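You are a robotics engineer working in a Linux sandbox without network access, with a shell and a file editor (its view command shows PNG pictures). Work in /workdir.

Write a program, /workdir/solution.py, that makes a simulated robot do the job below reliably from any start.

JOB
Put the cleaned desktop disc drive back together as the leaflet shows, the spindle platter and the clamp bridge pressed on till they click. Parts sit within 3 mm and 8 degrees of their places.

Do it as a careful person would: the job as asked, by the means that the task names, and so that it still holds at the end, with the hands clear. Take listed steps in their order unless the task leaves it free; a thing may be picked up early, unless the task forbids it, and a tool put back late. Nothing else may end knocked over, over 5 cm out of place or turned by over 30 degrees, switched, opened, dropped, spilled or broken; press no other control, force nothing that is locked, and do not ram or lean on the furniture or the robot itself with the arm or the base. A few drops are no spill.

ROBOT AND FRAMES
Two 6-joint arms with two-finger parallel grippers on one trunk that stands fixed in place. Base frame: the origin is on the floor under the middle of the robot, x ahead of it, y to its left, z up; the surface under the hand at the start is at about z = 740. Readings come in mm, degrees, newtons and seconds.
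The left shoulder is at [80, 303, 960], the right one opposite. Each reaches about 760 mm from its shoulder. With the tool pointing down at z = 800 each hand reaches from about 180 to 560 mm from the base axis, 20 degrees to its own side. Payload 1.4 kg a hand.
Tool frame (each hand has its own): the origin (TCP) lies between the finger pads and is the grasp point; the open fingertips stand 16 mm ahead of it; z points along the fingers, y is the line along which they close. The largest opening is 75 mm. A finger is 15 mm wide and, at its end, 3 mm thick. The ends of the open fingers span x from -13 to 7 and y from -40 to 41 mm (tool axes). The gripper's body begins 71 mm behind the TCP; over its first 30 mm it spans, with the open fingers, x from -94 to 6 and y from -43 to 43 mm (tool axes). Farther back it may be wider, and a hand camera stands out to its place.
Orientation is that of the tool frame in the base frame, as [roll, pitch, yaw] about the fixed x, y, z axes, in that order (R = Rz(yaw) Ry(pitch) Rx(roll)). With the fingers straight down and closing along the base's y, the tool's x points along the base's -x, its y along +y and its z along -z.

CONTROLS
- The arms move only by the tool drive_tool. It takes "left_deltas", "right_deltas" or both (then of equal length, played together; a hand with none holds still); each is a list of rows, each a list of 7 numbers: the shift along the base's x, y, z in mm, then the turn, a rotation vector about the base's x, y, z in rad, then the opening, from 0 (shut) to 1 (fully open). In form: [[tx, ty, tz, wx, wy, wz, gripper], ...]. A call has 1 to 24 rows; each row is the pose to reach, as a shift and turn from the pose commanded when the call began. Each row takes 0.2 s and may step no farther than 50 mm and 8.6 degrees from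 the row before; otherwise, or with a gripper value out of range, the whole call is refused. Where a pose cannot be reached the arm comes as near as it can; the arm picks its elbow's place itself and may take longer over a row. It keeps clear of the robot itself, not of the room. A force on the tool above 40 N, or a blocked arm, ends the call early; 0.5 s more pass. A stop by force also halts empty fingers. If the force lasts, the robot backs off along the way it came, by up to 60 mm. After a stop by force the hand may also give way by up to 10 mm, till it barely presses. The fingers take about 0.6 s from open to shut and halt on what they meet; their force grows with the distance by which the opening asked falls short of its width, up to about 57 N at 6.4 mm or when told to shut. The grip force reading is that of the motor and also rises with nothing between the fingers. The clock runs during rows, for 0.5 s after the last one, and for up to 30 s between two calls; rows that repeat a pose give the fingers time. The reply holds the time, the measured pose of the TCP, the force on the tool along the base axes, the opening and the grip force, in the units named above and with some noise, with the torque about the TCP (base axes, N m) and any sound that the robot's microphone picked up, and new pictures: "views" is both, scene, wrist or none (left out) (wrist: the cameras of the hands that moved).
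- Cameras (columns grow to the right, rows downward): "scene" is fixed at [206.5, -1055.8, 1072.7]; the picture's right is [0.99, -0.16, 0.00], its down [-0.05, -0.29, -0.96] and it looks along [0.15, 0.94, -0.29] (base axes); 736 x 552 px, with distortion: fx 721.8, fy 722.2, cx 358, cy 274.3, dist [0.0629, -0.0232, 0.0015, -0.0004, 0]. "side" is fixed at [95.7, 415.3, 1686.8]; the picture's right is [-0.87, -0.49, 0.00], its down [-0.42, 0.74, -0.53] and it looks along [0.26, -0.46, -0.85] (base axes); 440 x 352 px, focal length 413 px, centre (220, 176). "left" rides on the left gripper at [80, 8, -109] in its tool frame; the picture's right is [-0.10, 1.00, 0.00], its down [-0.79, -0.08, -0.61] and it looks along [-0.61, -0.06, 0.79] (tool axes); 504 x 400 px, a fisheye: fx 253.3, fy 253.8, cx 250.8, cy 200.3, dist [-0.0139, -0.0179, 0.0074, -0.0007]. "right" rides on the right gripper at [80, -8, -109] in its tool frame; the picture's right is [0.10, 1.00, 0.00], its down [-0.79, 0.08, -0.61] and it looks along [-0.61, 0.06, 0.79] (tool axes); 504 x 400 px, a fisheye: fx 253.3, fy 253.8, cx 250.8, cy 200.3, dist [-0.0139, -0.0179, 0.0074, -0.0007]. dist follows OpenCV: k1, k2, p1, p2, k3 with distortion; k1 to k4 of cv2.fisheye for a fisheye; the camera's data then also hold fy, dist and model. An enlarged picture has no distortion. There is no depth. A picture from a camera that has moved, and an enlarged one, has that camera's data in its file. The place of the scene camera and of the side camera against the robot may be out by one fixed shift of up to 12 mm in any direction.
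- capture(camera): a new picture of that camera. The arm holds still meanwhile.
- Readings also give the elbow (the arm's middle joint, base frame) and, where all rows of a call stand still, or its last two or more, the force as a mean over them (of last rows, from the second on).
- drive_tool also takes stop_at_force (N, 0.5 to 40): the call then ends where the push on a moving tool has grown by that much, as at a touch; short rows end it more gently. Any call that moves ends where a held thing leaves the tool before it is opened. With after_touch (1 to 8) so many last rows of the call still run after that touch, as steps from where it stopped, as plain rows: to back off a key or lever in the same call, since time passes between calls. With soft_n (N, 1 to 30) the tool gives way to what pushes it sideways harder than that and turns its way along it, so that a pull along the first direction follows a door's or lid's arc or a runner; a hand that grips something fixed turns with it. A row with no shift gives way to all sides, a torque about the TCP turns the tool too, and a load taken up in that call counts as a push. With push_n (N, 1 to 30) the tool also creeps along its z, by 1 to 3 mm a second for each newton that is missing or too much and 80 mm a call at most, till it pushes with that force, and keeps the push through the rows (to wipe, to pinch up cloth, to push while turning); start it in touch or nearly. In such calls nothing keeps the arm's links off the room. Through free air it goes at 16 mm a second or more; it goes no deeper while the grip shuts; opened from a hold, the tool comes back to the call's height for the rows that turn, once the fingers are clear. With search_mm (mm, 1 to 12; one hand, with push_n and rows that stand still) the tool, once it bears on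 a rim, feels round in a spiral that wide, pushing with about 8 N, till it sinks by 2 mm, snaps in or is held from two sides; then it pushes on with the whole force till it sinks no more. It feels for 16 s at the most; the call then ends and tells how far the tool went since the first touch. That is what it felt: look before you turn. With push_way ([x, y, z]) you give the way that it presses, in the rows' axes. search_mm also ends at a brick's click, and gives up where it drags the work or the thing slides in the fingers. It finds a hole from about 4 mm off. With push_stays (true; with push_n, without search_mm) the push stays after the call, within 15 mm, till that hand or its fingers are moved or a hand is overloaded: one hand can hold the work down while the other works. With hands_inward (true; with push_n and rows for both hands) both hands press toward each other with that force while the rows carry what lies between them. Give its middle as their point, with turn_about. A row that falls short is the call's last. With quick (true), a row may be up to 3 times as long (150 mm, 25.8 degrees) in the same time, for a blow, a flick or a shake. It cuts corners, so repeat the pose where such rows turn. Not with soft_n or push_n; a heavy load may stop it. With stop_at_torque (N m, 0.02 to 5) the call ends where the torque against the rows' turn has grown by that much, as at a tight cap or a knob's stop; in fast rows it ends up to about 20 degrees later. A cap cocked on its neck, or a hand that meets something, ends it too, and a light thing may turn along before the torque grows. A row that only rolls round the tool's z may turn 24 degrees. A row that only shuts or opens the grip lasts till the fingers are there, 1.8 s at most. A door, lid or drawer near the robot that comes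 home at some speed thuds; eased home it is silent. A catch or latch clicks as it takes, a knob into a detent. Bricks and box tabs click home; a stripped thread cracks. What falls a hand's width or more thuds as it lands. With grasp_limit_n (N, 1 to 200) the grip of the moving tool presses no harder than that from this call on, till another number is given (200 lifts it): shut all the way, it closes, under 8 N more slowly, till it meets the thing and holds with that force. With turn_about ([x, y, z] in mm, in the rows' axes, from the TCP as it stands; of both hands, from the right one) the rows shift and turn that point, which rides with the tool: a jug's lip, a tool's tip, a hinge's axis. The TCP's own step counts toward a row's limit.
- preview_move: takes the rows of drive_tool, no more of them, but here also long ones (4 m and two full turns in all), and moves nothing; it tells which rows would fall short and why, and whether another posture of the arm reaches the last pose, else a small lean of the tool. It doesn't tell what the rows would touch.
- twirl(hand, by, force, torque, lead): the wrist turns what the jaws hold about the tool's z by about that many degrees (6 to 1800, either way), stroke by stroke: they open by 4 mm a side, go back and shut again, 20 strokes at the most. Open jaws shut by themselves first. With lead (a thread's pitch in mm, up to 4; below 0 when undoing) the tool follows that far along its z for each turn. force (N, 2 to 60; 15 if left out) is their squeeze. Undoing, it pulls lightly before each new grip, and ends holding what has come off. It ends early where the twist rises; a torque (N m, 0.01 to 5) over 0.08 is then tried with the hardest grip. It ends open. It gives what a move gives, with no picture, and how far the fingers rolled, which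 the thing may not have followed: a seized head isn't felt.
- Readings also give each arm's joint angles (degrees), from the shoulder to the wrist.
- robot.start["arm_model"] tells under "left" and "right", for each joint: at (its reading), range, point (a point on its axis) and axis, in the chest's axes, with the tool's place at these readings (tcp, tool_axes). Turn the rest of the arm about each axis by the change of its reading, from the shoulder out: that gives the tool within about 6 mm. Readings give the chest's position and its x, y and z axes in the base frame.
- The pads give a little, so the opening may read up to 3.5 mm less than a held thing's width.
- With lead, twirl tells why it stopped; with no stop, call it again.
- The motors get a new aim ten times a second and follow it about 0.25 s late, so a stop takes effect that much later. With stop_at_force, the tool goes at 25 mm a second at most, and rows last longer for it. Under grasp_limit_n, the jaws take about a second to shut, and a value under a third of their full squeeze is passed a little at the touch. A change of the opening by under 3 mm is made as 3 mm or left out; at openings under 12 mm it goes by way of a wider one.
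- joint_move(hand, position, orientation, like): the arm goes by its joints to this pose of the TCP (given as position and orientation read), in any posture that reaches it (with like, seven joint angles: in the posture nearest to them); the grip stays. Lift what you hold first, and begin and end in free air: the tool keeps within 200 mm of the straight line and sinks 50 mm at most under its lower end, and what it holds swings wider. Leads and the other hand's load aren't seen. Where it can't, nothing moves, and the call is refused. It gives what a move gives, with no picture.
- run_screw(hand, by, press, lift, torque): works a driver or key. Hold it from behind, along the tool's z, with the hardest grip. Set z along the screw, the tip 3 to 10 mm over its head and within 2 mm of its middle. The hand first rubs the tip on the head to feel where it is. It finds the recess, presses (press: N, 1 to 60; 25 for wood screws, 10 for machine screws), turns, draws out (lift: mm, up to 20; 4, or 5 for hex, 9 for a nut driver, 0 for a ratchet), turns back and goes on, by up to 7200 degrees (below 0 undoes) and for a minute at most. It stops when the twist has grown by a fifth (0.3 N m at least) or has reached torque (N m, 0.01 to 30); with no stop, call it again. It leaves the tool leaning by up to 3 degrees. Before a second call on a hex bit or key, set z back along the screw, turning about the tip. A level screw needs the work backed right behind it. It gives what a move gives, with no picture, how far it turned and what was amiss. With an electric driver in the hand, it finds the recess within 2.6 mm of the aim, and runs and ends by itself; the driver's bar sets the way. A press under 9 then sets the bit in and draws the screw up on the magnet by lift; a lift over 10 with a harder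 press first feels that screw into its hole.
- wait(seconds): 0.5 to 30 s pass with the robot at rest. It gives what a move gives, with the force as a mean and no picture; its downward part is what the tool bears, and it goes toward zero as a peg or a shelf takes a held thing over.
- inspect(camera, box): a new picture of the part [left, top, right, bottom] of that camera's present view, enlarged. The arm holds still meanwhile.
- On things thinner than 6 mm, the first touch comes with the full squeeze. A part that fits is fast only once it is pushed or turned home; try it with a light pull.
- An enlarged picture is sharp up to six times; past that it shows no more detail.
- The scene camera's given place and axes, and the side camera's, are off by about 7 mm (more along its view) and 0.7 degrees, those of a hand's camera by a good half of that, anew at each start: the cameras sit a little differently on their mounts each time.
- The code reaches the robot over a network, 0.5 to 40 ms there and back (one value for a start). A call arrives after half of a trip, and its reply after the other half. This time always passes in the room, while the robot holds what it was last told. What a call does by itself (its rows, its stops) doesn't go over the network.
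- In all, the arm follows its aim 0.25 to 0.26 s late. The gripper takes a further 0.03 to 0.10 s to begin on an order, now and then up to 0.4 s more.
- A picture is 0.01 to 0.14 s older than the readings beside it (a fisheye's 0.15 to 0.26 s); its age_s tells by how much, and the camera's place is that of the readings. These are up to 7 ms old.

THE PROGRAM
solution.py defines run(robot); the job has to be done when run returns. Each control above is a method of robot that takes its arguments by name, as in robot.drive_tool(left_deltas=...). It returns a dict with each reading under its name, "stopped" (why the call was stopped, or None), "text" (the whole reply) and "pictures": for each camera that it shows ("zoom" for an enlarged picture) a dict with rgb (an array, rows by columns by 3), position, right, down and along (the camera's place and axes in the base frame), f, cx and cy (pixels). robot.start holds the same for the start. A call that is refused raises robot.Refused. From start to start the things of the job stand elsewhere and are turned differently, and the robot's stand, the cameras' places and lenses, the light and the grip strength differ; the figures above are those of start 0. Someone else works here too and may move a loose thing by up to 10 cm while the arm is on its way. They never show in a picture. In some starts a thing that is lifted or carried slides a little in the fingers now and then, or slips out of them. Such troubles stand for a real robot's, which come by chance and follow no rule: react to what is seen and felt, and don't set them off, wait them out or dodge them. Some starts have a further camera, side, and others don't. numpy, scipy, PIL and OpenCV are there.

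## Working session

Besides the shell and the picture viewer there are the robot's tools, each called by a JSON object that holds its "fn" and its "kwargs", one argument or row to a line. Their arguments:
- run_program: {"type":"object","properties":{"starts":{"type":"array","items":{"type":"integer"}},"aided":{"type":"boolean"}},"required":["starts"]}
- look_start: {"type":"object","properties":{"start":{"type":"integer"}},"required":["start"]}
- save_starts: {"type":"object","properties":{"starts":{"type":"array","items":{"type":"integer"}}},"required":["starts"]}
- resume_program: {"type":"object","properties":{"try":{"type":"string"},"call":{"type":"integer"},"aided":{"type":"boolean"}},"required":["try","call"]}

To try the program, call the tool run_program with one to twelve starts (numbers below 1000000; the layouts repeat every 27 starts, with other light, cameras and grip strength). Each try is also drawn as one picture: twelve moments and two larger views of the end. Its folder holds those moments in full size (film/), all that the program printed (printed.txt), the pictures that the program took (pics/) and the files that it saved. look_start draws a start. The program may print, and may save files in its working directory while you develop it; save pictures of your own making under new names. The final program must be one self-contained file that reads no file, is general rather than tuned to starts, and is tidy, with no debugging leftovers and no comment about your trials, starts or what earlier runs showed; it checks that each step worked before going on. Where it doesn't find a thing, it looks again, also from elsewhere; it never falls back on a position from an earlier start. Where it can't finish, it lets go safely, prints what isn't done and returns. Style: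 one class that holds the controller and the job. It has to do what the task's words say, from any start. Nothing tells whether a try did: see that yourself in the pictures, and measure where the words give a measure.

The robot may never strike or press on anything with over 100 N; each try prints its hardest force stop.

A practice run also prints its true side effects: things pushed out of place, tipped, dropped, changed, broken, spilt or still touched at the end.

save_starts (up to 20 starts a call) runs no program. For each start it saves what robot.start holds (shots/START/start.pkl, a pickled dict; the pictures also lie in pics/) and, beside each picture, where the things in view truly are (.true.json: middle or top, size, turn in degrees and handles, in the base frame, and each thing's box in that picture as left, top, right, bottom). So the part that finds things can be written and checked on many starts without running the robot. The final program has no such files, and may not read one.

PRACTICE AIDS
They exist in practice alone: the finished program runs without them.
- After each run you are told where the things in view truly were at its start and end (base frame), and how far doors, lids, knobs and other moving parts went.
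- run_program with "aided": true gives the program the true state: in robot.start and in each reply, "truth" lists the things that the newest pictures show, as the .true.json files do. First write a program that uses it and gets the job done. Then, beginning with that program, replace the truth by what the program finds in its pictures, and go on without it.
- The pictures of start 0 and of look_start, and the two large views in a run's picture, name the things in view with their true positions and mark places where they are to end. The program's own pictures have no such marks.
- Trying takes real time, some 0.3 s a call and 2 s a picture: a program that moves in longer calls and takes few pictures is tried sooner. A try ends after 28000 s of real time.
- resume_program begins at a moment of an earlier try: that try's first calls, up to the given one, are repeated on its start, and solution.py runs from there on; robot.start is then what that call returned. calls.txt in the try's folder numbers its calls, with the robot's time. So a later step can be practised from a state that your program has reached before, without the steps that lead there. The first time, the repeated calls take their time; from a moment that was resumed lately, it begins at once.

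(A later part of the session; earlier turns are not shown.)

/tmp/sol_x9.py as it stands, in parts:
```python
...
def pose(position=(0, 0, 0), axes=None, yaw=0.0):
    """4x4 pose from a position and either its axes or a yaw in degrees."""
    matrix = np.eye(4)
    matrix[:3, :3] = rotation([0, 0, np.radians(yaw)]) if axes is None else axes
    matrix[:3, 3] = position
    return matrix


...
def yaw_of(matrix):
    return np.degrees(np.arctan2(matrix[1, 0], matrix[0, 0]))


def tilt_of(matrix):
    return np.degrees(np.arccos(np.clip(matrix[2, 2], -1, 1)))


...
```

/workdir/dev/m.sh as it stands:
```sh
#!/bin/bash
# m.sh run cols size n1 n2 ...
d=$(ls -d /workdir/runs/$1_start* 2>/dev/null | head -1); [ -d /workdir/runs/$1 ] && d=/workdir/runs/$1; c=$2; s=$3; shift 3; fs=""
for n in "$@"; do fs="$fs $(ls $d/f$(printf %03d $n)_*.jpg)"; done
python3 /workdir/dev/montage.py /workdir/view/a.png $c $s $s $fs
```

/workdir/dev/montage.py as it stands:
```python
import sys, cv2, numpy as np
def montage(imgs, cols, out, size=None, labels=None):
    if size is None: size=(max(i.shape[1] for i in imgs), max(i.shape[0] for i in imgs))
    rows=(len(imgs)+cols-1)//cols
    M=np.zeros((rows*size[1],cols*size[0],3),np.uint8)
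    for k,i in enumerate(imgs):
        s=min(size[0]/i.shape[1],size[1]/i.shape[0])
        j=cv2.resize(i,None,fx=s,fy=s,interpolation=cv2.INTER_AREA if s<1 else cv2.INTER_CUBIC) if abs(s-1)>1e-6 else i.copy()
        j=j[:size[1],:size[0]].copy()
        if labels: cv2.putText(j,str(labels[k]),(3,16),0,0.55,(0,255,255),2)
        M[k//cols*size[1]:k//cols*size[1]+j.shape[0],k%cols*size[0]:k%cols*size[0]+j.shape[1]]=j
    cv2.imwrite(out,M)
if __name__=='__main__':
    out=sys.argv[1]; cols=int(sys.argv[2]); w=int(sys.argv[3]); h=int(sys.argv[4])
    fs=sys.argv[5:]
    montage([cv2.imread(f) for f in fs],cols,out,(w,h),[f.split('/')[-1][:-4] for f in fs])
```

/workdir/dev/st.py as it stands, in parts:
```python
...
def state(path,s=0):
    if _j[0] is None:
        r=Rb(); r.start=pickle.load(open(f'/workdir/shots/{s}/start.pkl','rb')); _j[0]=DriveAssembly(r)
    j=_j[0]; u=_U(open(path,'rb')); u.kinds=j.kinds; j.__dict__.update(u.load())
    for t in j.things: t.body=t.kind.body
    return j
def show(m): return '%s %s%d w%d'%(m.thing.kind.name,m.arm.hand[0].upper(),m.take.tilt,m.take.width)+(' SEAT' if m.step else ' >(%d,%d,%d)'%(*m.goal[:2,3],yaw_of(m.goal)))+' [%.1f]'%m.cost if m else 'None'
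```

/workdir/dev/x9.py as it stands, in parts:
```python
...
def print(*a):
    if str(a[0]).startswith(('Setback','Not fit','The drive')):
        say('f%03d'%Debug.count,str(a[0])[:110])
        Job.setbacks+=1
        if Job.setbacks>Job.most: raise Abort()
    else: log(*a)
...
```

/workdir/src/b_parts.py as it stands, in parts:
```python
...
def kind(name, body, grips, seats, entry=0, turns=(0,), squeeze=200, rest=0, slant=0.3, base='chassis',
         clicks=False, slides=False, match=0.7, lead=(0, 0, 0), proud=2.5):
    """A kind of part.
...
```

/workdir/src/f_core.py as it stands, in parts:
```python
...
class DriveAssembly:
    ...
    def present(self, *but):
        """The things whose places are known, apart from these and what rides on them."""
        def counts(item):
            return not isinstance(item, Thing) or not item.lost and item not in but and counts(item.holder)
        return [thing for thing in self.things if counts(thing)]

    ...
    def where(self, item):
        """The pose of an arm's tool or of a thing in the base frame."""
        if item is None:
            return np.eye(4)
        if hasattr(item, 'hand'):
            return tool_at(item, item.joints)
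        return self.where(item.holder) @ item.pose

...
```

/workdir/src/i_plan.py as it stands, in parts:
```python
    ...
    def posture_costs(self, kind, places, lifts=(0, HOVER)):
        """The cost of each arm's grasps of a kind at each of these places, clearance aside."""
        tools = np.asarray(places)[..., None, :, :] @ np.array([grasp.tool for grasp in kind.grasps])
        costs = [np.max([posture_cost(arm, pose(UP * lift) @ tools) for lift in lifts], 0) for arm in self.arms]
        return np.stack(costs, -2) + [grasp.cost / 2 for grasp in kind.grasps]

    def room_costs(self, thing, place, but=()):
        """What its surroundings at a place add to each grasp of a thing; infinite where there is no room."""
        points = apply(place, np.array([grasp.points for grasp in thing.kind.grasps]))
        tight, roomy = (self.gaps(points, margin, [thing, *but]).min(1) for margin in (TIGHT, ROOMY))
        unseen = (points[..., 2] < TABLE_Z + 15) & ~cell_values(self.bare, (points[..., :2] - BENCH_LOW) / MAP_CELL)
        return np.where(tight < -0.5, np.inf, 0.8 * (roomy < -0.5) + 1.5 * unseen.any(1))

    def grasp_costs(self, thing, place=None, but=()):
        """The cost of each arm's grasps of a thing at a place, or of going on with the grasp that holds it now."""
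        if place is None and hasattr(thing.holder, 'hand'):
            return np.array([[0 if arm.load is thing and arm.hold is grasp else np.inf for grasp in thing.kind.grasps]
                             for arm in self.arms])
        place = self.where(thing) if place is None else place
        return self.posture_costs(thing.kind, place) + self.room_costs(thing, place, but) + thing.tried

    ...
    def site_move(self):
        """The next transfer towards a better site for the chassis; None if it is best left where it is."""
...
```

```bash
cd /workdir && sed -n 265,345p runs/046_start117/log.txt | cut -c1-150; echo; sed -n 305,332p runs/046_start109/log.txt | cut -c1-150; grep -n deck runs/046_start109/log.txt | head -20 | cut -c1-150
```

```text
== damper L41 w13 >(452,88,0) [3.7] t=304 real 530 call 312
   f180 l damper m=0.98 n=199 s=1.0 [-0.7 -0.8 -0.9] [-0.3 -0.2  0. ]
   f181 l damper m=0.89 n=215 s=1.1 [ 0.4 -0.   0. ] [-0.4 -0.5  0. ]
  shut w 9.4 F 12.2
   f182 l damper m=0.64 n=220 s=2.5 [-4.9  3.3 -0.7] [ 0.4  3.5 -0.1]
  SLIP damper at [641.6  32.3 763.2]
f182 Setback: the damper has slipped out of the fingers.
   f183 l damper spot NEW m=0.39 n=34 at [663.8  89.1 747. ]
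   f184 r damper spot NEW m=0.53 n=31 at [723.4 -94.  733.4]
   f185 r damper spot NEW m=0.34 n=31 at [678.3  72.7 743.5]
   f186 l damper spot NEW m=0.30 n=36 at [683.   35.6 741.2]
   f187 l damper spot NEW m=0.50 n=54 at [720.5 -97.9 738.2]
   f188 l damper spot NEW m=0.52 n=40 at [ 731.9 -109.4  728.6]
   f189 r damper spot NEW m=0.62 n=64 at [738.8 -97.7 722.4]
   f190 l damper spot NEW m=0.64 n=39 at [ 722.2 -103.3  735.2]
   f191 r damper spot NEW m=0.60 n=68 at [713.  -98.6 743.2]
   f192 l damper spot NEW m=0.51 n=54 at [ 733.3 -103.   728.3]
   f193 l damper spot NEW m=0.50 n=44 at [ 722.9 -105.6  735.6]
   f194 r damper spot NEW m=0.60 n=65 at [737.7 -99.2 723.1]
   f195 l damper spot NEW m=0.49 n=56 at [ 721.5 -101.7  736.1]
   f196 l damper spot NEW m=0.48 n=44 at [ 739.3 -116.1  722. ]
   f197 r damper spot NEW m=0.56 n=62 at [729.8 -97.1 728.8]
   f198 l damper spot NEW m=0.66 n=38 at [ 722.  -102.9  736.1]
== damper R53 w13 >(470,-132,0) [4.3] t=437 real 659 call 383
   f199 r damper m=0.26 n=178 s=1.8 [-0.8 -1.8  1.8] [ 0.7 -0.7 -0.1] REJECT
   f200 r damper m=0.23 n=127 s=2.3 [-1.7 -3.2  3.9] [-0.2 -0.9  0. ] REJECT
f200 Setback: the damper is not where it should be.
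   f201 r damper spot NEW m=0.60 n=64 at [733.6 -97.8 726.2]
   f202 r damper spot NEW m=0.57 n=65 at [716.9 -94.8 740.4]
   f203 r damper spot NEW m=0.50 n=62 at [734.2 -90.7 724.7]
   f204 r damper spot NEW m=0.62 n=64 at [735.8 -99.3 724.8]
   f205 r damper spot NEW m=0.59 n=65 at [712.9 -95.3 743.7]
   f206 r damper spot NEW m=0.50 n=66 at [710.6 -98.9 744.3]
   f207 l damper spot NEW m=0.49 n=55 at [717.7 -95.2 740.7]
   f208 l damper spot NEW m=0.44 n=45 at [714.  -97.3 741.8]
   f209 r damper spot NEW m=0.56 n=44 at [ 712.2 -101.3  744. ]
   f210 l damper spot NEW m=0.68 n=35 at [ 720.3 -105.7  734.6]
== damper R50 w13 >(470,-132,0) [5.4] t=491 real 711 call 423
   f211 r damper m=0.24 n=187 s=2.3 [-0.7 -2.7  3. ] [ 0.8 -0.9 -0.1] REJECT
   f212 r damper m=0.26 n=127 s=1.8 [3.9 2.4 0.4] [-0.6  0.7  0. ] REJECT
f212 Setback: the damper is not where it should be.
   f213 r damper spot NEW m=0.56 n=63 at [733.1 -98.7 727. ]
   f214 r damper spot NEW m=0.57 n=68 at [709.9 -94.9 745.2]
   f215 r damper spot NEW m=0.48 n=62 at [728.7 -92.  729.1]
   f216 r damper spot NEW m=0.62 n=65 at [737.8 -99.6 722.8]
   f217 r damper spot NEW m=0.59 n=65 at [713.2 -95.6 743.3]
   f218 r damper spot NEW m=0.50 n=66 at [ 692.4 -106.1  759.8]
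   f219 l damper spot NEW m=0.48 n=54 at [ 731.9 -103.5  727.8]
   f220 l damper spot NEW m=0.50 n=44 at [713.3 -97.9 741.7]
   f221 r damper spot NEW m=0.51 n=48 at [ 699.9 -107.6  753.3]
   f222 l damper spot NEW m=0.63 n=39 at [ 720.7 -100.2  735.7]
   f223 r damper spot NEW m=0.52 n=36 at [717.8 -95.9 736.8]
   f224 r damper spot NEW m=0.62 n=35 at [ 707.6 -107.3  746.4]
f224 Setback: there is no way to go on with the damper.
   f225 r damper spot NEW m=0.61 n=64 at [733.4 -99.6 726.9]
   f226 r damper spot NEW m=0.58 n=65 at [718.9 -94.  738.1]
   f227 r damper spot NEW m=0.50 n=64 at [730.7 -92.7 727.8]
   f228 r damper spot NEW m=0.62 n=63 at [ 743.5 -100.8  719. ]
   f229 r damper spot NEW m=0.60 n=65 at [710.1 -95.6 745.1]
   f230 r damper spot NEW m=0.49 n=62 at [729.2 -93.7 729.1]
   f231 l damper spot NEW m=0.49 n=54 at [ 733.2 -103.   728.1]
   f232 l damper spot NEW m=0.65 n=40 at [ 739.8 -114.   721.9]
   f233 r damper spot NEW m=0.53 n=47 at [ 702.2 -109.2  752.5]
   f234 l damper spot NEW m=0.73 n=38 at [ 732.5 -112.3  726.1]
== damper R53 w13 >(470,-132,0) [6.0] t=609 real 820 call 511
   f235 r damper m=0.24 n=171 s=2.1 [-6.5 -2.   3.2] [ 0.2 -0.4 -0. ] REJECT
   f236 r damper m=0.27 n=124 s=2.8 [-6.3 -1.1  4.7] [-0.7 -0.8 -0. ] REJECT
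f236 Setback: the damper is not where it should be.
   f237 r damper spot NEW m=0.63 n=60 at [741.3 -98.2 720.1]
   f238 r damper spot NEW m=0.60 n=65 at [716.  -94.4 741. ]
   f239 r damper spot NEW m=0.46 n=64 at [708.7 -99.8 747.6]
   f240 r damper spot NEW m=0.63 n=64 at [ 739.2 -101.1  722.9]
   f241 r damper spot NEW m=0.55 n=67 at [709.2 -96.  745.5]
   f242 r damper spot NEW m=0.51 n=60 at [722.1 -94.2 735.8]
   f243 l damper spot NEW m=0.48 n=54 at [ 736.6 -103.   725.7]
   f244 l damper spot NEW m=0.56 n=44 at [ 718.2 -100.5  738.4]
   f245 r damper spot NEW m=0.56 n=46 at [715.5 -99.9 741.6]
   f246 l damper spot NEW m=0.64 n=36 at [ 750.2 -125.2  711.9]
   f247 r damper spot NEW m=0.55 n=36 at [716.  -95.  737.6]
   f248 r damper spot NEW m=0.58 n=31 at [715.3 -97.8 739. ]
f248 Setback: there is no way to go on with the damper.

   f227 r chassis m=0.92 n=625 s=0.4 [-0.1  0.1  0.1] [-0. -0.  0.]
   f228 r board m=0.99 n=231 s=0.4 [-0.   0.1  0.2] [-0.1 -0.1  0. ]
  offset [ -0.7   0.1  -0.2   0.3   0.1 167.1] [0.7, 0.1, 1.0]
   f229 r chassis m=0.93 n=630 s=1.0 [-0.4 -0.1  0.8] [0. 0. 0.]
   f230 r board m=0.99 n=219 s=1.2 [-0.3 -0.2  1. ] [-0.1 -0.1  0.1]
   f231 r damper m=0.96 n=169 s=0.7 [-1.  -0.5  0.4] [ 0.1 -0.2  0. ]
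  seated damper [ -0.    0.3  -0.1   0.5   0.2 167.1]
== deck R35 w26 >(542,-154,100) [3.7] t=368 real 647 call 384
   f232 r deck m=0.03 n=351 s=8.6 [19.4 -0.1  1.9] [-1.9 -0.9 -2.2] REJECT
   f233 r deck m=0.02 n=306 s=5.7 [13.6  4.3 14.5] [ -2.1 -12.8   6.4] REJECT
f233 Setback: the deck is not where it should be.
   f234 r deck spot NEW m=0.55 n=70 at [616.3 180.6 744.2]
   f235 r deck spot NEW m=0.15 n=192 at [ 651.  -100.3  774.3]
   f236 r deck spot NEW m=0.19 n=190 at [495.7  56.3 768.8]
   f237 l deck spot NEW m=0.36 n=178 at [748.6  41.3 769.8]
   f238 l deck spot NEW m=0.24 n=166 at [484.6 -29.4 742.1]
   f239 r deck spot NEW m=0.60 n=121 at [576.1 227.3 734.7]
   f240 r deck spot NEW m=0.36 n=366 at [765.1  93.2 756.1]
   f241 l deck spot NEW m=0.24 n=446 at [761.2  44.5 758.7]
   f242 l deck spot NEW m=0.42 n=107 at [534.1 488.2 739.3]
   f243 r deck spot NEW m=0.49 n=128 at [ 529.5 -515.7  727.7]
   f244 r deck spot NEW m=0.56 n=91 at [615.9 188.2 731.8]
   f245 l deck spot NEW m=0.32 n=469 at [768.   87.6 749.6]
   f246 l deck spot NEW m=0.20 n=116 at [619.1 198.6 734.3]
   f247 r deck spot NEW m=0.98 n=148 at [ 518.5 -494.1  746.6]
f247 Setback: there is no way to go on with the damper.
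f247 Setback: there is no way to go on with the damper.
f247 Setback: there is no way to go on with the damper.
5:   f005 l deck spot NEW m=0.42 n=204 at [437.8 491.3 728.8]
6:   f006 l deck spot NEW m=0.29 n=144 at [243.6 -97.2 707.9]
19:   f019 l deck spot NEW m=0.41 n=115 at [565.4 -15.5 745. ]
20:   f020 l deck spot NEW m=0.47 n=144 at [621.9  -2.4 735.4]
31:   f031 l deck spot NEW m=0.13 n=161 at [610.5 191.9 739.3]
32:   f032 l deck spot NEW m=0.36 n=90 at [580.7   4.5 763. ]
37:   f037 l deck spot NEW m=0.34 n=132 at [203.5 126.5 700.8]
38:   f038 l deck spot NEW m=0.86 n=53 at [587.6 -36.2 719.8]
70:   f070 r deck spot s=1.9 m=0.97 n=42 at [565.9 -18.2 744.2]
88:   f088 l deck spot s=24.3 m=0.26 n=298 at [558.3  15.4 775. ]
312:== deck R35 w26 >(542,-154,100) [3.7] t=368 real 647 call 384
313:   f232 r deck m=0.03 n=351 s=8.6 [19.4 -0.1  1.9] [-1.9 -0.9 -2.2] REJECT
314:   f233 r deck m=0.02 n=306 s=5.7 [13.6  4.3 14.5] [ -2.1 -12.8   6.4] REJECT
315:f233 Setback: the deck is not where it should be.
316:   f234 r deck spot NEW m=0.55 n=70 at [616.3 180.6 744.2]
317:   f235 r deck spot NEW m=0.15 n=192 at [ 651.  -100.3  774.3]
318:   f236 r deck spot NEW m=0.19 n=190 at [495.7  56.3 768.8]
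319:   f237 l deck spot NEW m=0.36 n=178 at [748.6  41.3 769.8]
320:   f238 l deck spot NEW m=0.24 n=166 at [484.6 -29.4 742.1]
321:   f239 r deck spot NEW m=0.60 n=121 at [576.1 227.3 734.7]
```

```bash
cd /workdir && cat dev/st.py dev/p3.py dev/res.py dev/env.py; ls runs/046_start113/*.pkl | tail -30; ls runs/046_start118/*.pkl | head -3
```

```text
exec(open('/workdir/dev/env.py').read())
import pickle,sys,time
class _U(pickle.Unpickler):
    def persistent_load(s,p): return Thing if p=='Thing' else s.kinds[p]
class Rb: pass
_j=[None]
def state(path,s=0):
    if _j[0] is None:
        r=Rb(); r.start=pickle.load(open(f'/workdir/shots/{s}/start.pkl','rb')); _j[0]=DriveAssembly(r)
    j=_j[0]; u=_U(open(path,'rb')); u.kinds=j.kinds; j.__dict__.update(u.load())
    for t in j.things: t.body=t.kind.body
    return j
def show(m): return '%s %s%d w%d'%(m.thing.kind.name,m.arm.hand[0].upper(),m.take.tilt,m.take.width)+(' SEAT' if m.step else ' >(%d,%d,%d)'%(*m.goal[:2,3],yaw_of(m.goal)))+' [%.1f]'%m.cost if m else 'None'
exec(open('/workdir/dev/p2.py').read().split('for s in [int')[0])
def do2(j,m):
    if m.raked:
        m.raked.pose=shifted(m.raked.pose,65*unit((m.arm.links.base-m.goal[:3,3])*[1,1,0])); t=m.thing
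        t.pose=inverse(m.take.tool); t.holder=m.arm; m.arm.load=t; m.arm.hold=m.take; m.arm.joints=joints_for(m.arm,shifted(m.goal@m.give.tool,UP*45))[0]
    else:
        if m.arm.load: m.arm.load=None
        m.thing.holder=None; do(j,m)
for s in [int(a) for a in sys.argv[1:]] or range(27):
    j=layout(s); j.sited=False; t0=time.time(); out=[]
    for t in j.things:
        if t.lost: t.lost=False; t.pose=j.free_places(t)[0]
    for st in j.steps:
        for k in range(14):
            m=j.next_move(st)
            if not m: out.append('FAIL-'+st.kind.name); break
            out.append(show(m)+('RAKE' if m.raked else '')+('l%d'%m.take.lever if m.thing.kind.name=='bridge' and m.take.lever else '')); do2(j,m)
            if st.part: break
        if not st.part: break
    print(s,'%.0fs'%(time.time()-t0),' '.join(out),flush=True)
def resumed(cls,robot,path):
    r=Counting(robot); r.start=pickle.load(open('/workdir/shots/0/start.pkl','rb'))
    j=cls(r); j.load_state(path); j.reply=dict(r.start); j.reply.update(robot.start); Job.calls=0
    for a in j.arms: a.__dict__.setdefault('berth',0)
    for t in j.things: t.__dict__.setdefault('match',1)
    j.map_bench=lambda: None
    return j
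import os,glob
exec(compile(''.join(open(f).read() for f in sorted(glob.glob('/workdir/src/[a-z]_*.py'))),'src','exec'))
exec(open('/workdir/dev/vis.py').read())
np.set_printoptions(precision=2,suppress=True,linewidth=190)
NAMES={'drive chassis':'chassis','controller board':'board','rubber damper':'damper','motor deck':'deck','laser pickup':'pickup','large gear':'white gear','small gear':'red gear','medium gear':'yellow gear','disc loader':'loader','clamp disc':'clamp','spindle platter':'platter','clamp bridge':'bridge'}
runs/046_start113/state104.pkl
runs/046_start113/state121.pkl
runs/046_start113/state138.pkl
runs/046_start113/state156.pkl
runs/046_start113/state190.pkl
runs/046_start113/state226.pkl
runs/046_start113/state260.pkl
runs/046_start113/state297.pkl
runs/046_start113/state333.pkl
runs/046_start113/state369.pkl
runs/046_start113/state402.pkl
runs/046_start113/state435.pkl
runs/046_start113/state468.pkl
runs/046_start113/state503.pkl
runs/046_start113/state535.pkl
runs/046_start113/state575.pkl
runs/046_start113/state87.pkl
runs/046_start118/state191.pkl
runs/046_start118/state210.pkl
runs/046_start118/state229.pkl
```

```bash
cd /workdir && dev/m.sh 046_start117 4 300 180 181 182 184 189 191 199 200
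```

```text
(no output)
```

View /workdir/view/a.png

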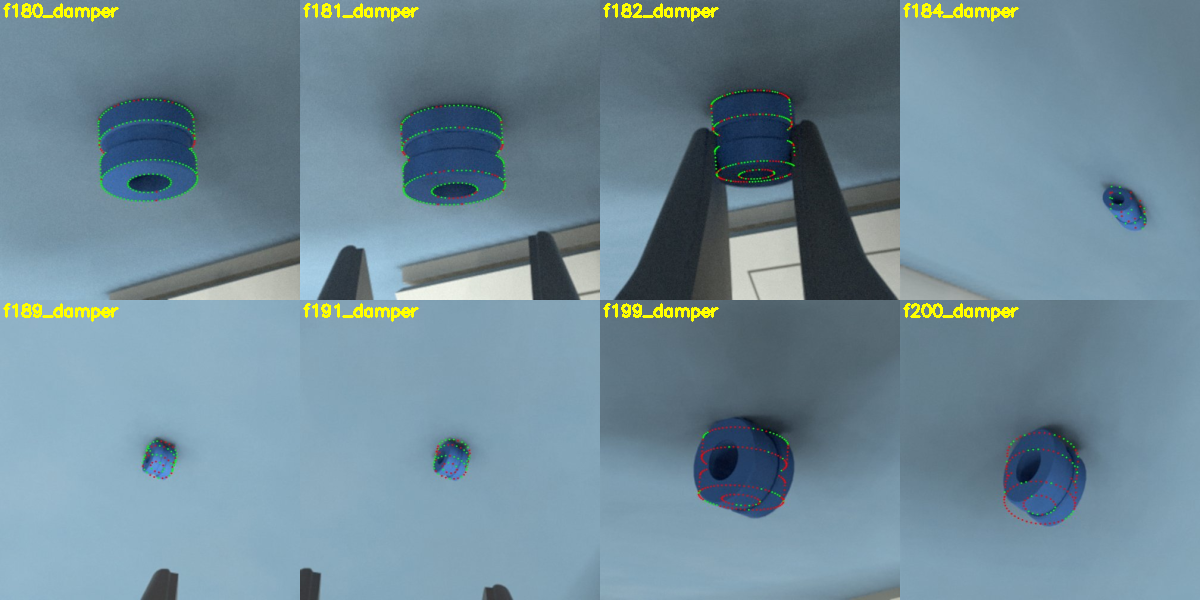

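```bash
cd /workdir && for f in runs/03[5-9]_*/log.txt runs/04*/log.txt; do awk -v f=$f '/^==/{m=$0} /shut/{s=$0} /picked/{s=s" P"} /SLIP/{print f, m, "|", s, "|", $0}' $f; done | cut -c1-190; echo; grep -h -E "^==|shut w|picked w|not gripped|SLIP" runs/04[3-6]_*/log.txt | awk '/^==/{if(m) print m, r; m=""; r=""; if($2=="damper") m=$3} /shut/{r=r" "$3"/"$5} /picked/{r=r" ok"} /not gripped/{r=r" BAD"} /SLIP/{r=r" SLIP"}' | sed 's/^[LR]//' | awk '{n[$1]++; if(/BAD/) b[$1]++; if(/SLIP/) s[$1]++} END{for(k in n) print k, n[k], "bad", b[k]+0, "slip", s[k]+0}' | sort -n
```

```text
runs/035_start70/log.txt == loader L0 w38 SEAT [1.0] t=591 real 916 call 560 |   shut w 37.1 F 56.7 P |   SLIP loader at [402.6 300.6 791.1]
runs/037_start72/log.txt == bridge R0 w40 SEAT [0.4] t=655 real 1281 call 624 |   shut w 39.3 F 57.3 P |   SLIP bridge at [387.8  38.5 798.7]
runs/037_start76/log.txt == bridge L10 w40 SEAT [1.9] t=591 real 1133 call 575 |   shut w 39.4 F 53.4 P |   SLIP bridge at [517.3 310.8 768. ]
runs/037_start77/log.txt == bridge L0 w40 SEAT [1.7] t=587 real 1135 call 577 |   shut w 39.3 F 58.7 P |   SLIP bridge at [454.  327.1 768.4]
runs/037_start82/log.txt == deck R20 w26 >(398,-396,100) [4.6] t=362 real 822 call 390 |   shut w 24.9 F 55.9 |   SLIP deck at [ 516.4 -494.4  760.4]
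runs/043_start101/log.txt == platter R0 w28 >(308,-132,0) [2.2] t=57 real 217 call 87 |   shut w 26.6 F 53.8 P |   SLIP platter at [ 310.1 -132.3  762.7]
runs/043_start107/log.txt == loader L0 w38 SEAT [0.8] t=452 real 800 call 489 |   shut w 37.2 F 52.6 |   SLIP loader at [455.1 212.4 766.6]
runs/043_start90/log.txt == deck R0 w26 SEAT [0.8] t=450 real 767 call 447 |   shut w 25.0 F 57.2 P |   SLIP deck at [ 422.8 -252.6  771. ]
runs/043_start90/log.txt == deck R-10 w26 SEAT [1.1] t=473 real 789 call 463 |   shut w 25.0 F 57.1 P |   SLIP deck at [ 427.6 -154.2  790.9]
runs/045_start6/log.txt == damper R20 w13 SEAT [1.7] t=245 real 327 call 230 |   shut w 10.6 F 8.3 |   SLIP damper at [ 576.9 -176.3  759.4]
runs/046_start115/log.txt == bridge L20 w40 SEAT [1.6] t=554 real 833 call 545 |   shut w 39.2 F 54.0 |   SLIP bridge at [603.2 348.2 771.1]
runs/046_start117/log.txt == damper L41 w13 >(452,88,0) [3.7] t=304 real 530 call 312 |   shut w 9.4 F 12.2 |   SLIP damper at [641.6  32.3 763.2]

-10 28 bad 0 slip 0
0 41 bad 1 slip 0
10 51 bad 1 slip 0
20 15 bad 0 slip 1
28 12 bad 1 slip 0
35 11 bad 0 slip 0
41 7 bad 1 slip 1
46 7 bad 0 slip 0
50 2 bad 0 slip 0
53 3 bad 0 slip 0
```

```bash
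cd /workdir && sed -n 1,143p runs/046_start109/log.txt | grep -v -E "m=0\.[0-5]" | cut -c1-110 | head -70; dev/m.sh 046_start109 4 300 38 70 88 232 233 243 247 19
```

```text
   f002 l loader spot NEW m=0.80 n=463 at [540.4 171.8 741. ]
   f004 l bridge spot NEW m=0.83 n=295 at [446.2 315.3 743.2]
   f007 l board spot NEW m=0.94 n=125 at [ 475.6 -366.   757.3]
   f008 l pickup spot NEW m=0.91 n=102 at [ 428.4 -193.3  736.1]
   f009 l white gear spot NEW m=0.91 n=193 at [392.5  -0.9 743. ]
   f010 l yellow gear spot NEW m=0.87 n=64 at [ 350.5 -206.1  740.3]
   f011 l clamp spot NEW m=0.96 n=225 at [430.2 165.5 741.1]
   f014 l damper spot NEW m=0.98 n=60 at [466.2 -55.  741.8]
   f015 l damper spot NEW m=0.97 n=31 at [ 453.  -286.3  741.5]
   f016 l fingers m=0.94 n=121 s=1.3 [ 3.3  3.6 -0.6] [-0.2  0.4  0.1]
   f017 l chassis spot NEW m=0.96 n=713 at [594.  -34.9 741.7]
   f018 l loader spot s=0.7 m=0.82 n=383 at [557.3 181.8 748.4]
   f021 l pickup spot s=0.7 m=0.89 n=49 at [ 435.4 -189.1  739.1]
   f024 l damper spot s=0.6 m=0.96 n=31 at [472.7 -56.  740.8]
   f025 l damper spot NEW m=0.99 n=33 at [ 621.2 -172.1  740.3]
   f026 l damper spot s=0.3 m=0.92 n=25 at [ 462.6 -290.8  738. ]
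   f027 l fingers m=0.99 n=120 s=0.3 [-0. -0.  0.] [-0.1 -0.  -0. ]
   f028 l chassis spot s=0.5 m=0.87 n=333 at [593.8 -31.5 737.9]
   f029 l loader spot s=0.8 m=0.88 n=131 at [556.  184.9 749.1]
   f030 l bridge spot s=2.6 m=0.85 n=236 at [456.1 320.3 742.7]
   f033 l clamp spot s=1.0 m=0.99 n=46 at [434.1 163.7 739.5]
   f034 l damper spot s=0.6 m=0.87 n=25 at [473.6 -62.4 735.7]
   f035 l fingers m=1.00 n=120 s=0.2 [-0. -0.  0.] [-0. -0.  0.]
   f036 l bridge spot s=0.8 m=1.00 n=398 at [453.6 323.9 747. ]
   f038 l deck spot NEW m=0.86 n=53 at [587.6 -36.2 719.8]
   f039 l white gear spot s=0.4 m=0.87 n=70 at [396.7  -1.3 741.1]
   f040 l clamp spot s=1.2 m=0.99 n=121 at [433.1 164.4 740.5]
   f041 l damper spot s=1.4 m=0.96 n=31 at [470.8 -56.9 739.5]
   f042 l fingers m=0.82 n=120 s=1.1 [ 0.  -0.1  0.2] [-0.1 -0.  -0.2]
   f043 r loader spot s=1.7 m=0.74 n=247 at [533.4 173.1 743.7]
   f044 r bridge spot s=7.8 m=0.79 n=165 at [448.9 313.6 751.4]
   f045 r board spot s=1.7 m=0.97 n=275 at [ 465.5 -362.3  761.2]
   f046 r pickup spot s=1.8 m=0.87 n=249 at [ 422.4 -189.1  739.9]
   f047 r white gear spot s=0.7 m=0.90 n=215 at [388.8  -5.2 742.1]
   f048 r yellow gear spot s=0.6 m=0.90 n=179 at [ 344.5 -207.4  742.4]
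   f049 r clamp spot s=0.9 m=0.97 n=96 at [427.9 163.1 740.8]
   f050 r red gear spot NEW m=0.88 n=48 at [ 383.9 -484.4  739.8]
   f051 r damper spot s=0.8 m=0.96 n=81 at [461.2 -59.4 741.9]
   f052 r damper spot s=0.8 m=0.98 n=60 at [ 446.  -289.3  742. ]
   f053 r damper spot s=0.6 m=0.97 n=68 at [ 606.3 -177.1  742.6]
   f054 r fingers m=0.99 n=117 s=2.3 [ 6.9 -1.  -5.1] [-0.3 -0.1  0.1]
   f055 r chassis spot s=0.6 m=0.92 n=793 at [588.4 -35.6 741.5]
   f056 r loader spot s=0.9 m=0.90 n=114 at [552.8 178.7 748. ]
   f057 r board spot s=0.3 m=0.94 n=111 at [ 478.4 -360.9  749.4]
   f058 r platter spot NEW m=0.97 n=114 at [ 748.8 -285.1  739.5]
   f059 r damper spot s=0.4 m=0.98 n=66 at [ 612.5 -175.   741.5]
   f060 r damper spot s=1.1 m=0.93 n=49 at [466.3 -57.8 741.1]
   f061 r fingers m=0.98 n=120 s=0.6 [-0. -0. -0.] [-0.  -0.2  0. ]
   f062 r chassis spot s=0.4 m=0.94 n=371 at [587.  -35.5 738.1]
   f063 r board spot s=0.4 m=0.99 n=207 at [ 477.2 -360.3  750.2]
   f064 r pickup spot s=1.1 m=0.93 n=52 at [ 427.5 -185.7  738.3]
   f065 r platter spot s=1.1 m=0.97 n=132 at [ 748.  -283.9  739.7]
   f066 r damper spot s=1.0 m=0.98 n=40 at [ 612.1 -176.2  741.3]
   f067 r damper spot s=0.9 m=0.96 n=25 at [466.8 -56.2 738.5]
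   f068 r damper spot s=0.5 m=0.93 n=41 at [ 452.  -288.8  741.2]
   f069 r fingers m=0.99 n=120 s=0.3 [ 0. -0. -0.] [-0.  -0.1  0. ]
   f070 r deck spot s=1.9 m=0.97 n=42 at [565.9 -18.2 744.2]
   f071 r board spot s=1.3 m=0.97 n=447 at [ 476.6 -362.8  748.5]
   f072 r pickup spot s=1.3 m=0.90 n=158 at [ 428.3 -185.9  737.3]
   f073 r white gear spot s=1.0 m=0.88 n=69 at [392.7  -4.4 739.8]
   f074 r yellow gear spot s=0.4 m=0.83 n=131 at [ 349.5 -207.3  740.7]
   f075 r red gear spot s=0.4 m=0.93 n=157 at [ 389.6 -482.2  741.4]
   f076 r damper spot s=0.8 m=0.99 n=35 at [464.7 -60.1 742.2]
   f077 r fingers m=0.95 n=120 s=0.3 [ 0. -0. -0.] [ 0.  -0.1  0. ]
   f078 l bridge spot s=1.4 m=0.81 n=224 at [450.1 318.5 747.2]
   f079 l board spot s=0.9 m=0.91 n=165 at [ 475.7 -362.   750.4]
   f080 l pickup spot s=1.1 m=0.92 n=150 at [ 428.4 -190.5  737.6]
   f081 l white gear spot s=0.7 m=0.89 n=238 at [392.1  -2.7 741.5]
   f082 l yellow gear spot s=0.2 m=0.82 n=93 at [ 349.6 -206.3  740.8]
   f083 l red gear spot s=0.6 m=0.89 n=50 at [ 391.  -485.2  738.8]
```

View /workdir/view/a.png

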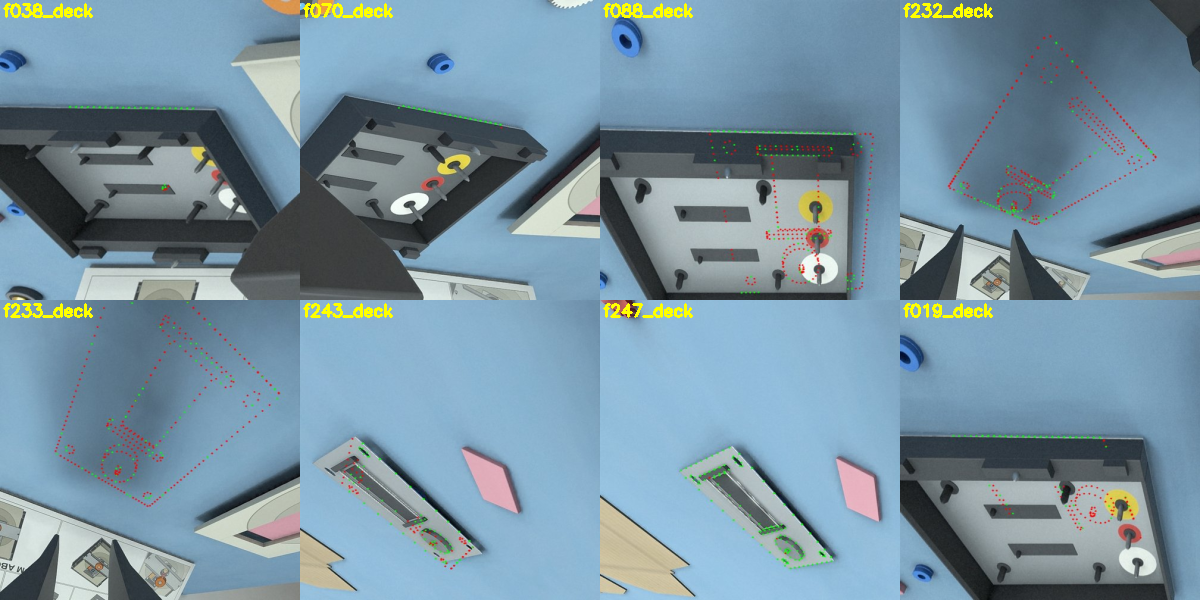

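```bash
cd /workdir && export OMP_NUM_THREADS=1 OPENBLAS_NUM_THREADS=1 && cat > /tmp/a.py <<'E'
exec(open('/workdir/dev/st.py').read())
j=state('/workdir/runs/046_start113/state575.pkl')
b=j.bases['bridge']; print(j.where(b)[:3,3],yaw_of(j.where(b)),b.lost,tilt_of(j.where(b)))
tk=j.grasp_costs(b); print('take',tk.min(1), j.posture_costs(b.kind,j.where(b)).min(1), j.room_costs(b,j.where(b)).min())
st=[s for s in j.steps if not s.part][0]
for t in (0,180):
    g=j.where(st.base)@st.seat@pose(yaw=t); print('give',j.grasp_costs(b,g).min(1),j.posture_costs(b.kind,g).min(1),j.room_costs(b,g).min())
for t in j.present(): print(t.kind.name,j.where(t)[:3,3],'%.0f %.1f'%(yaw_of(j.where(t)),tilt_of(j.where(t))))
print(j.tall.max(), j.tall[int((403-170)/4),int((475+690)/4)])
j=state('/workdir/runs/046_start118/state191.pkl')
for t in j.present(): print(t.kind.name,j.where(t)[:3,3],'%.0f %.1f'%(yaw_of(j.where(t)),tilt_of(j.where(t))), j.grasp_costs(t).min(1), j.posture_costs(t.kind,j.where(t)).min(1))
print(j.sited)
m=j.site_move(); print(show(m))
E
timeout 300 python3 /tmp/a.py 2>&1 | cut -c1-170 | head -50; python3 dev/montage.py view/a.png 2 345 168 runs/046_start113/map.png runs/046_start118/map.png
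```

```text
[447.66 270.43 725.17] 176.3372779615356 False 4.115068645463754
take [inf inf] [0.01  inf] inf
give [0.02 0.3 ] [0.02 0.3 ] 0.0
give [0.02 0.3 ] [0.02 0.3 ] 0.0
chassis [395.67  43.96 740.08] -20 0.1
board [402.13  62.77 743.85] -20 0.2
damper [423.59  10.39 744.  ] -31 0.4
damper [381.06 115.32 743.97] -68 0.1
damper [352.09  36.04 743.76] 53 0.2
damper [451.98  88.97 744.08] 28 0.4
yellow gear [398.86 -18.76 744.02] 28 0.2
red gear [374.07 -10.21 743.31] -67 0.1
white gear [345.74  -0.25 744.43] 52 0.1
deck [402.2   61.96 752.78] -20 0.2
platter [393.13  36.5  762.2 ] -20 0.2
pickup [407.83  79.6  754.59] -19 0.5
loader [395.22  39.99 760.6 ] -20 0.2
bridge [447.66 270.43 725.17] 176 4.1
clamp [290.86 -88.71 740.01] -12 0.0
280.0 0.0
chassis [559.28 -43.77 739.94] 1 0.0 [inf inf] [0.63 0.2 ]
board [ 706.35 -208.38  748.73] -87 0.1 [ inf 2.19] [ inf 0.69]
damper [ 529.77 -290.82  739.94] -0 0.0 [ inf 0.01] [ inf 0.01]
damper [ 378.5  -256.86  740.08] 0 0.1 [ inf 0.01] [ inf 0.01]
damper [ 473.3  -271.17  740.07] 0 0.0 [ inf 0.01] [ inf 0.01]
damper [ 534.89 -380.29  740.04] 0 0.1 [ inf 0.01] [ inf 0.01]
yellow gear [362.53 -43.87 740.  ] -0 0.0 [0.11 0.01] [0.11 0.01]
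red gear [ 489.31 -232.65  739.97] -0 0.0 [ inf 0.01] [ inf 0.01]
white gear [688.45  39.34 739.9 ] -0 0.0 [0.94  inf] [0.94  inf]
deck [ 434.38 -351.71  748.24] -76 6.3 [ inf 1.54] [ inf 0.04]
platter [ 392.81 -182.72  740.03] -0 0.1 [ inf 0.01] [ inf 0.01]
loader [549.31 -45.93 745.17] 176 0.7 [2.41 1.18] [0.29 0.38]
bridge [550.14 367.85 747.88] 21 1.1 [0.02  inf] [0.02  inf]
clamp [369.1  163.11 740.08] -0 0.1 [0.01 1.49] [0.01 1.49]
False
None
```

```bash
cd /workdir && grep -n " bridge" runs/046_start113/log.txt | head -12 | cut -c1-120;  grep -n " loader" runs/046_start118/log.txt | head -20 | cut -c1-120; echo; cat runs/04[3-6]_*/log.txt runs/037*/log.txt | grep " spot " | grep -v none | awk '{k=$3; for(i=1;i<=NF;i++){if($i~/^m=/) m=substr($i,3); if($i~/^n=/) n=substr($i,3)}; if(m>0.65) print k, n}' | sort -k1,1 -k2,2n | awk '{a[$1]=a[$1]" "$2; c[$1]++} END{for(k in a){split(a[k],v," "); printf "%s (%d):", k, c[k]; for(i=1;i<=8;i++) printf " %s", v[i]; print " ... med", v[int(c[k]/2)]}}'
```

```text
3:   f003 l bridge spot NEW m=0.73 n=157 at [416.4 471.  749.5]
4:   f004 l bridge spot s=55.1 m=0.10 n=250 at [415.1 311.3 757.9]
20:   f020 l bridge spot s=65.2 m=0.99 n=24 at [454.3 275.  705.1]
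543:f327 Setback: there is no way to go on with the bridge.
544:f327 Setback: there is no way to go on with the bridge.
545:f327 Setback: there is no way to go on with the bridge.
546:f327 Not fitted: bridge, clamp.
2:   f002 l loader spot NEW m=0.74 n=457 at [497.5 177.4 743.7]
3:   f003 l loader spot s=104.1 m=0.17 n=232 at [567.1 526.1 752.5]
21:   f021 l loader spot s=0.7 m=0.79 n=289 at [506.8 187.7 747.9]
22:   f022 l loader spot s=110.1 m=0.87 n=13 at [558.9 -47.8 738.7]
54:   f054 r loader spot none
63:   f063 r loader spot s=4.9 m=0.41 n=65 at [558.3 -54.9 737.1]
96:   f096 l loader spot s=2.6 m=0.24 n=175 at [550.4 -43.1 746.3]
129:   f129 r loader spot none
138:   f138 r loader spot s=4.5 m=0.54 n=84 at [551.5 -48.7 731. ]

platter (195): 30 42 43 43 43 43 43 44 ... med 90
pickup (171): 27 30 32 34 35 37 37 37 ... med 118
board (226): 71 75 76 76 76 76 78 78 ... med 238
red (206): 46 46 46 46 46 46 46 46 ... med 73
yellow (220): 52 52 53 53 53 54 54 54 ... med 96
white (226): 47 54 54 54 55 55 55 55 ... med 109
damper (960): 10 15 16 16 20 22 22 23 ... med 36
deck (192): 42 53 104 112 113 114 122 125 ... med 254
bridge (184): 13 14 24 91 100 100 102 102 ... med 221
loader (222): 13 54 56 90 90 90 93 95 ... med 249
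clamp (217): 42 42 42 42 42 42 42 42 ... med 92
chassis (248): 236 247 252 325 327 329 329 333 ... med 599
```

```bash
cd /workdir && grep -n -B12 "bridge has slid" runs/046_start114/log.txt | cut -c1-130;  grep -n -B14 "bridge has slid" runs/046_start119/log.txt | cut -c1-130; grep -n -E "^==|Setback" runs/046_start119/log.txt | cut -c1-80 | head -26
```

```text
106-   f095 r bridge m=0.68 n=695 s=0.7 [ 0.2 -0.4 -0.4] [-0.5 -0.1 -0.2]
107-   f096 r bridge m=0.23 n=603 s=29.0 [ 2.2 -1.8 22.2] [-0.4 18.1  0.7] REJECT
108-   f097 r bridge m=0.66 n=711 s=4.7 [ 4.8 -0.5 -0.3] [ 0.3  0.1 -0.2] REJECT
109-   f098 r bridge m=0.14 n=415 s=14.9 [  0.6 -14.1   1.5] [  0.2 -12.7  -0.6] REJECT
110-   f099 r bridge m=0.48 n=304 s=28.8 [  6.6   5.4 -20.6] [  5.  -18.   -4.6] REJECT
111-  picked w 39.2 F 55.8 [ 1.   0.3 -1.3] [-0.5 -0.2 -0.3]
112-   f100 r bridge m=0.13 n=506 s=50.4 [ 0.7  3.6 -6.8] [-1.6 -0.  -4.9] REJECT
113-   f101 r bridge m=0.37 n=690 s=6.9 [-0.2  0.6 -0.3] [-0.1  1.3 -0.4]
114-   f102 r bridge m=0.21 n=385 s=74.4 [ 4.9  2.1 28.6] [ 2.  24.8 -2.5] REJECT
115-   f103 r bridge m=0.15 n=462 s=59.5 [-7.8  7.2  7.7] [-1.7 12.3 -4.6] REJECT
116-   f104 r bridge m=0.11 n=444 s=130.1 [  7.9   2.6 -21.6] [ -1.3 -14.2  -2.9] REJECT
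117-   f105 r bridge m=0.18 n=318 s=118.4 [ 10.  -10.6 -21.7] [ -1.  -18.8   7.8] REJECT
118:f105 Setback: the bridge has slid in the fingers.
244-  shut w 39.2 F 53.5
245-   f165 r bridge m=0.65 n=317 s=7.3 [ 1.5 -1.3  4.8] [ 2.3 -3.3 -2.7]
246-   f166 r bridge m=0.72 n=674 s=2.0 [ 1.9  0.4 -0. ] [-0.   0.  -0.4]
247-   f167 r bridge m=0.14 n=465 s=20.0 [-0.5  8.3 13.7] [-2.5 11.3 -3.8] REJECT
248-   f168 r bridge m=0.51 n=649 s=2.3 [1.7 1.9 0.9] [-0.  -0.4 -0.3] REJECT
249-   f169 r bridge m=0.21 n=309 s=19.8 [  4.5 -10.9 -11.8] [ -0.9 -12.8   0.9] REJECT
250-   f170 r bridge m=0.57 n=467 s=18.0 [ 4.7  4.4 -9.4] [  1.2 -13.8  -4.4] REJECT
251-  picked w 39.2 F 53.1 [1.1 0.5 0.3] [-0.1  0.1 -0.5]
252-   f171 r bridge m=0.68 n=652 s=7.4 [-4.4  0.   0. ] [ 0.1 -0.3  0. ]
253-   f172 r bridge m=0.66 n=652 s=5.9 [-2.8 -0.   0.1] [ 0.4 -0.4 -0. ]
254-   f173 r bridge m=0.19 n=586 s=57.9 [-0.8  4.2  5.8] [ 3.1 11.2  0.3] REJECT
255-   f174 r bridge m=0.35 n=525 s=29.9 [2.  2.9 1.1] [-3.4  4.2 -5.6] REJECT
256-   f175 r bridge m=0.52 n=374 s=128.1 [  4.7  12.6 -19.9] [ -1.6 -10.9  -4.8] REJECT
257-   f176 r bridge m=0.45 n=380 s=120.7 [  8.1  11.  -19. ] [ -0.8 -11.5 -15. ] REJECT
258:f176 Setback: the bridge has slid in the fingers.
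82:== chassis R50 w3 >(470,-462,100) [4.4] t=56 real 214 call 98
91:== board R41 w26 >(398,-198,-100) [5.8] t=97 real 262 call 117
94:f087 Setback: the board is not where it should be.
96:== board R46 w14 >(416,-176,20) [6.4] t=112 real 275 call 124
105:== board R0 w26 SEAT [0.4] t=134 real 294 call 141
135:== damper R-10 w13 SEAT [0.7] t=166 real 331 call 174
173:== damper R-10 w13 SEAT [0.5] t=202 real 380 call 212
209:== damper R46 w13 >(488,-330,0) [3.8] t=236 real 427 call 247
212:f146 Setback: the damper is not where it should be.
214:== yellow gear R10 w13 >(452,-44,0) [2.1] t=246 real 437 call 254
223:== white gear R20 w13 >(560,-154,0) [2.6] t=266 real 458 call 271
232:== bridge L20 w40 >(524,88,-120) [6.3] t=286 real 479 call 289
241:== bridge R50 w40 RAKE [3.4] t=314 real 503 call 306
258:f176 Setback: the bridge has slid in the fingers.
259:== bridge R50 w40 >(560,-66,-140) [5.1] t=338 real 527 call 319
268:== bridge R53 w40 RAKE [3.4] t=349 real 538 call 327
282:== bridge R53 w40 >(578,-88,-160) [4.1] t=376 real 573 call 348
291:== damper L53 w13 >(380,-22,0) [5.1] t=387 real 585 call 356
301:== damper R0 w13 SEAT [0.4] t=425 real 626 call 376
338:== deck R28 w26 >(506,22,80) [5.3] t=468 real 682 call 414
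347:== damper R10 w13 SEAT [0.2] t=489 real 700 call 430
382:== yellow gear R10 w13 SEAT [0.2] t=522 real 748 call 464
416:== red gear R0 w13 SEAT [0.5] t=554 real 787 call 496
450:== white gear R20 w13 SEAT [0.8] t=587 real 826 call 528
484:== deck R28 w26 SEAT [2.6] t=624 real 865 call 564
518:== platter R10 w28 SEAT [0.4] t=658 real 904 call 597
```

```bash
cd /workdir && python3 dev/montage.py view/a.png 3 480 480 runs/046_start114/f095_*.jpg runs/046_start114/f100_*.jpg runs/046_start114/f101_*.jpg runs/046_start119/f166_*.jpg runs/046_start119/f171_*.jpg runs/046_start119/f172_*.jpg
```

```text
(no output)
```

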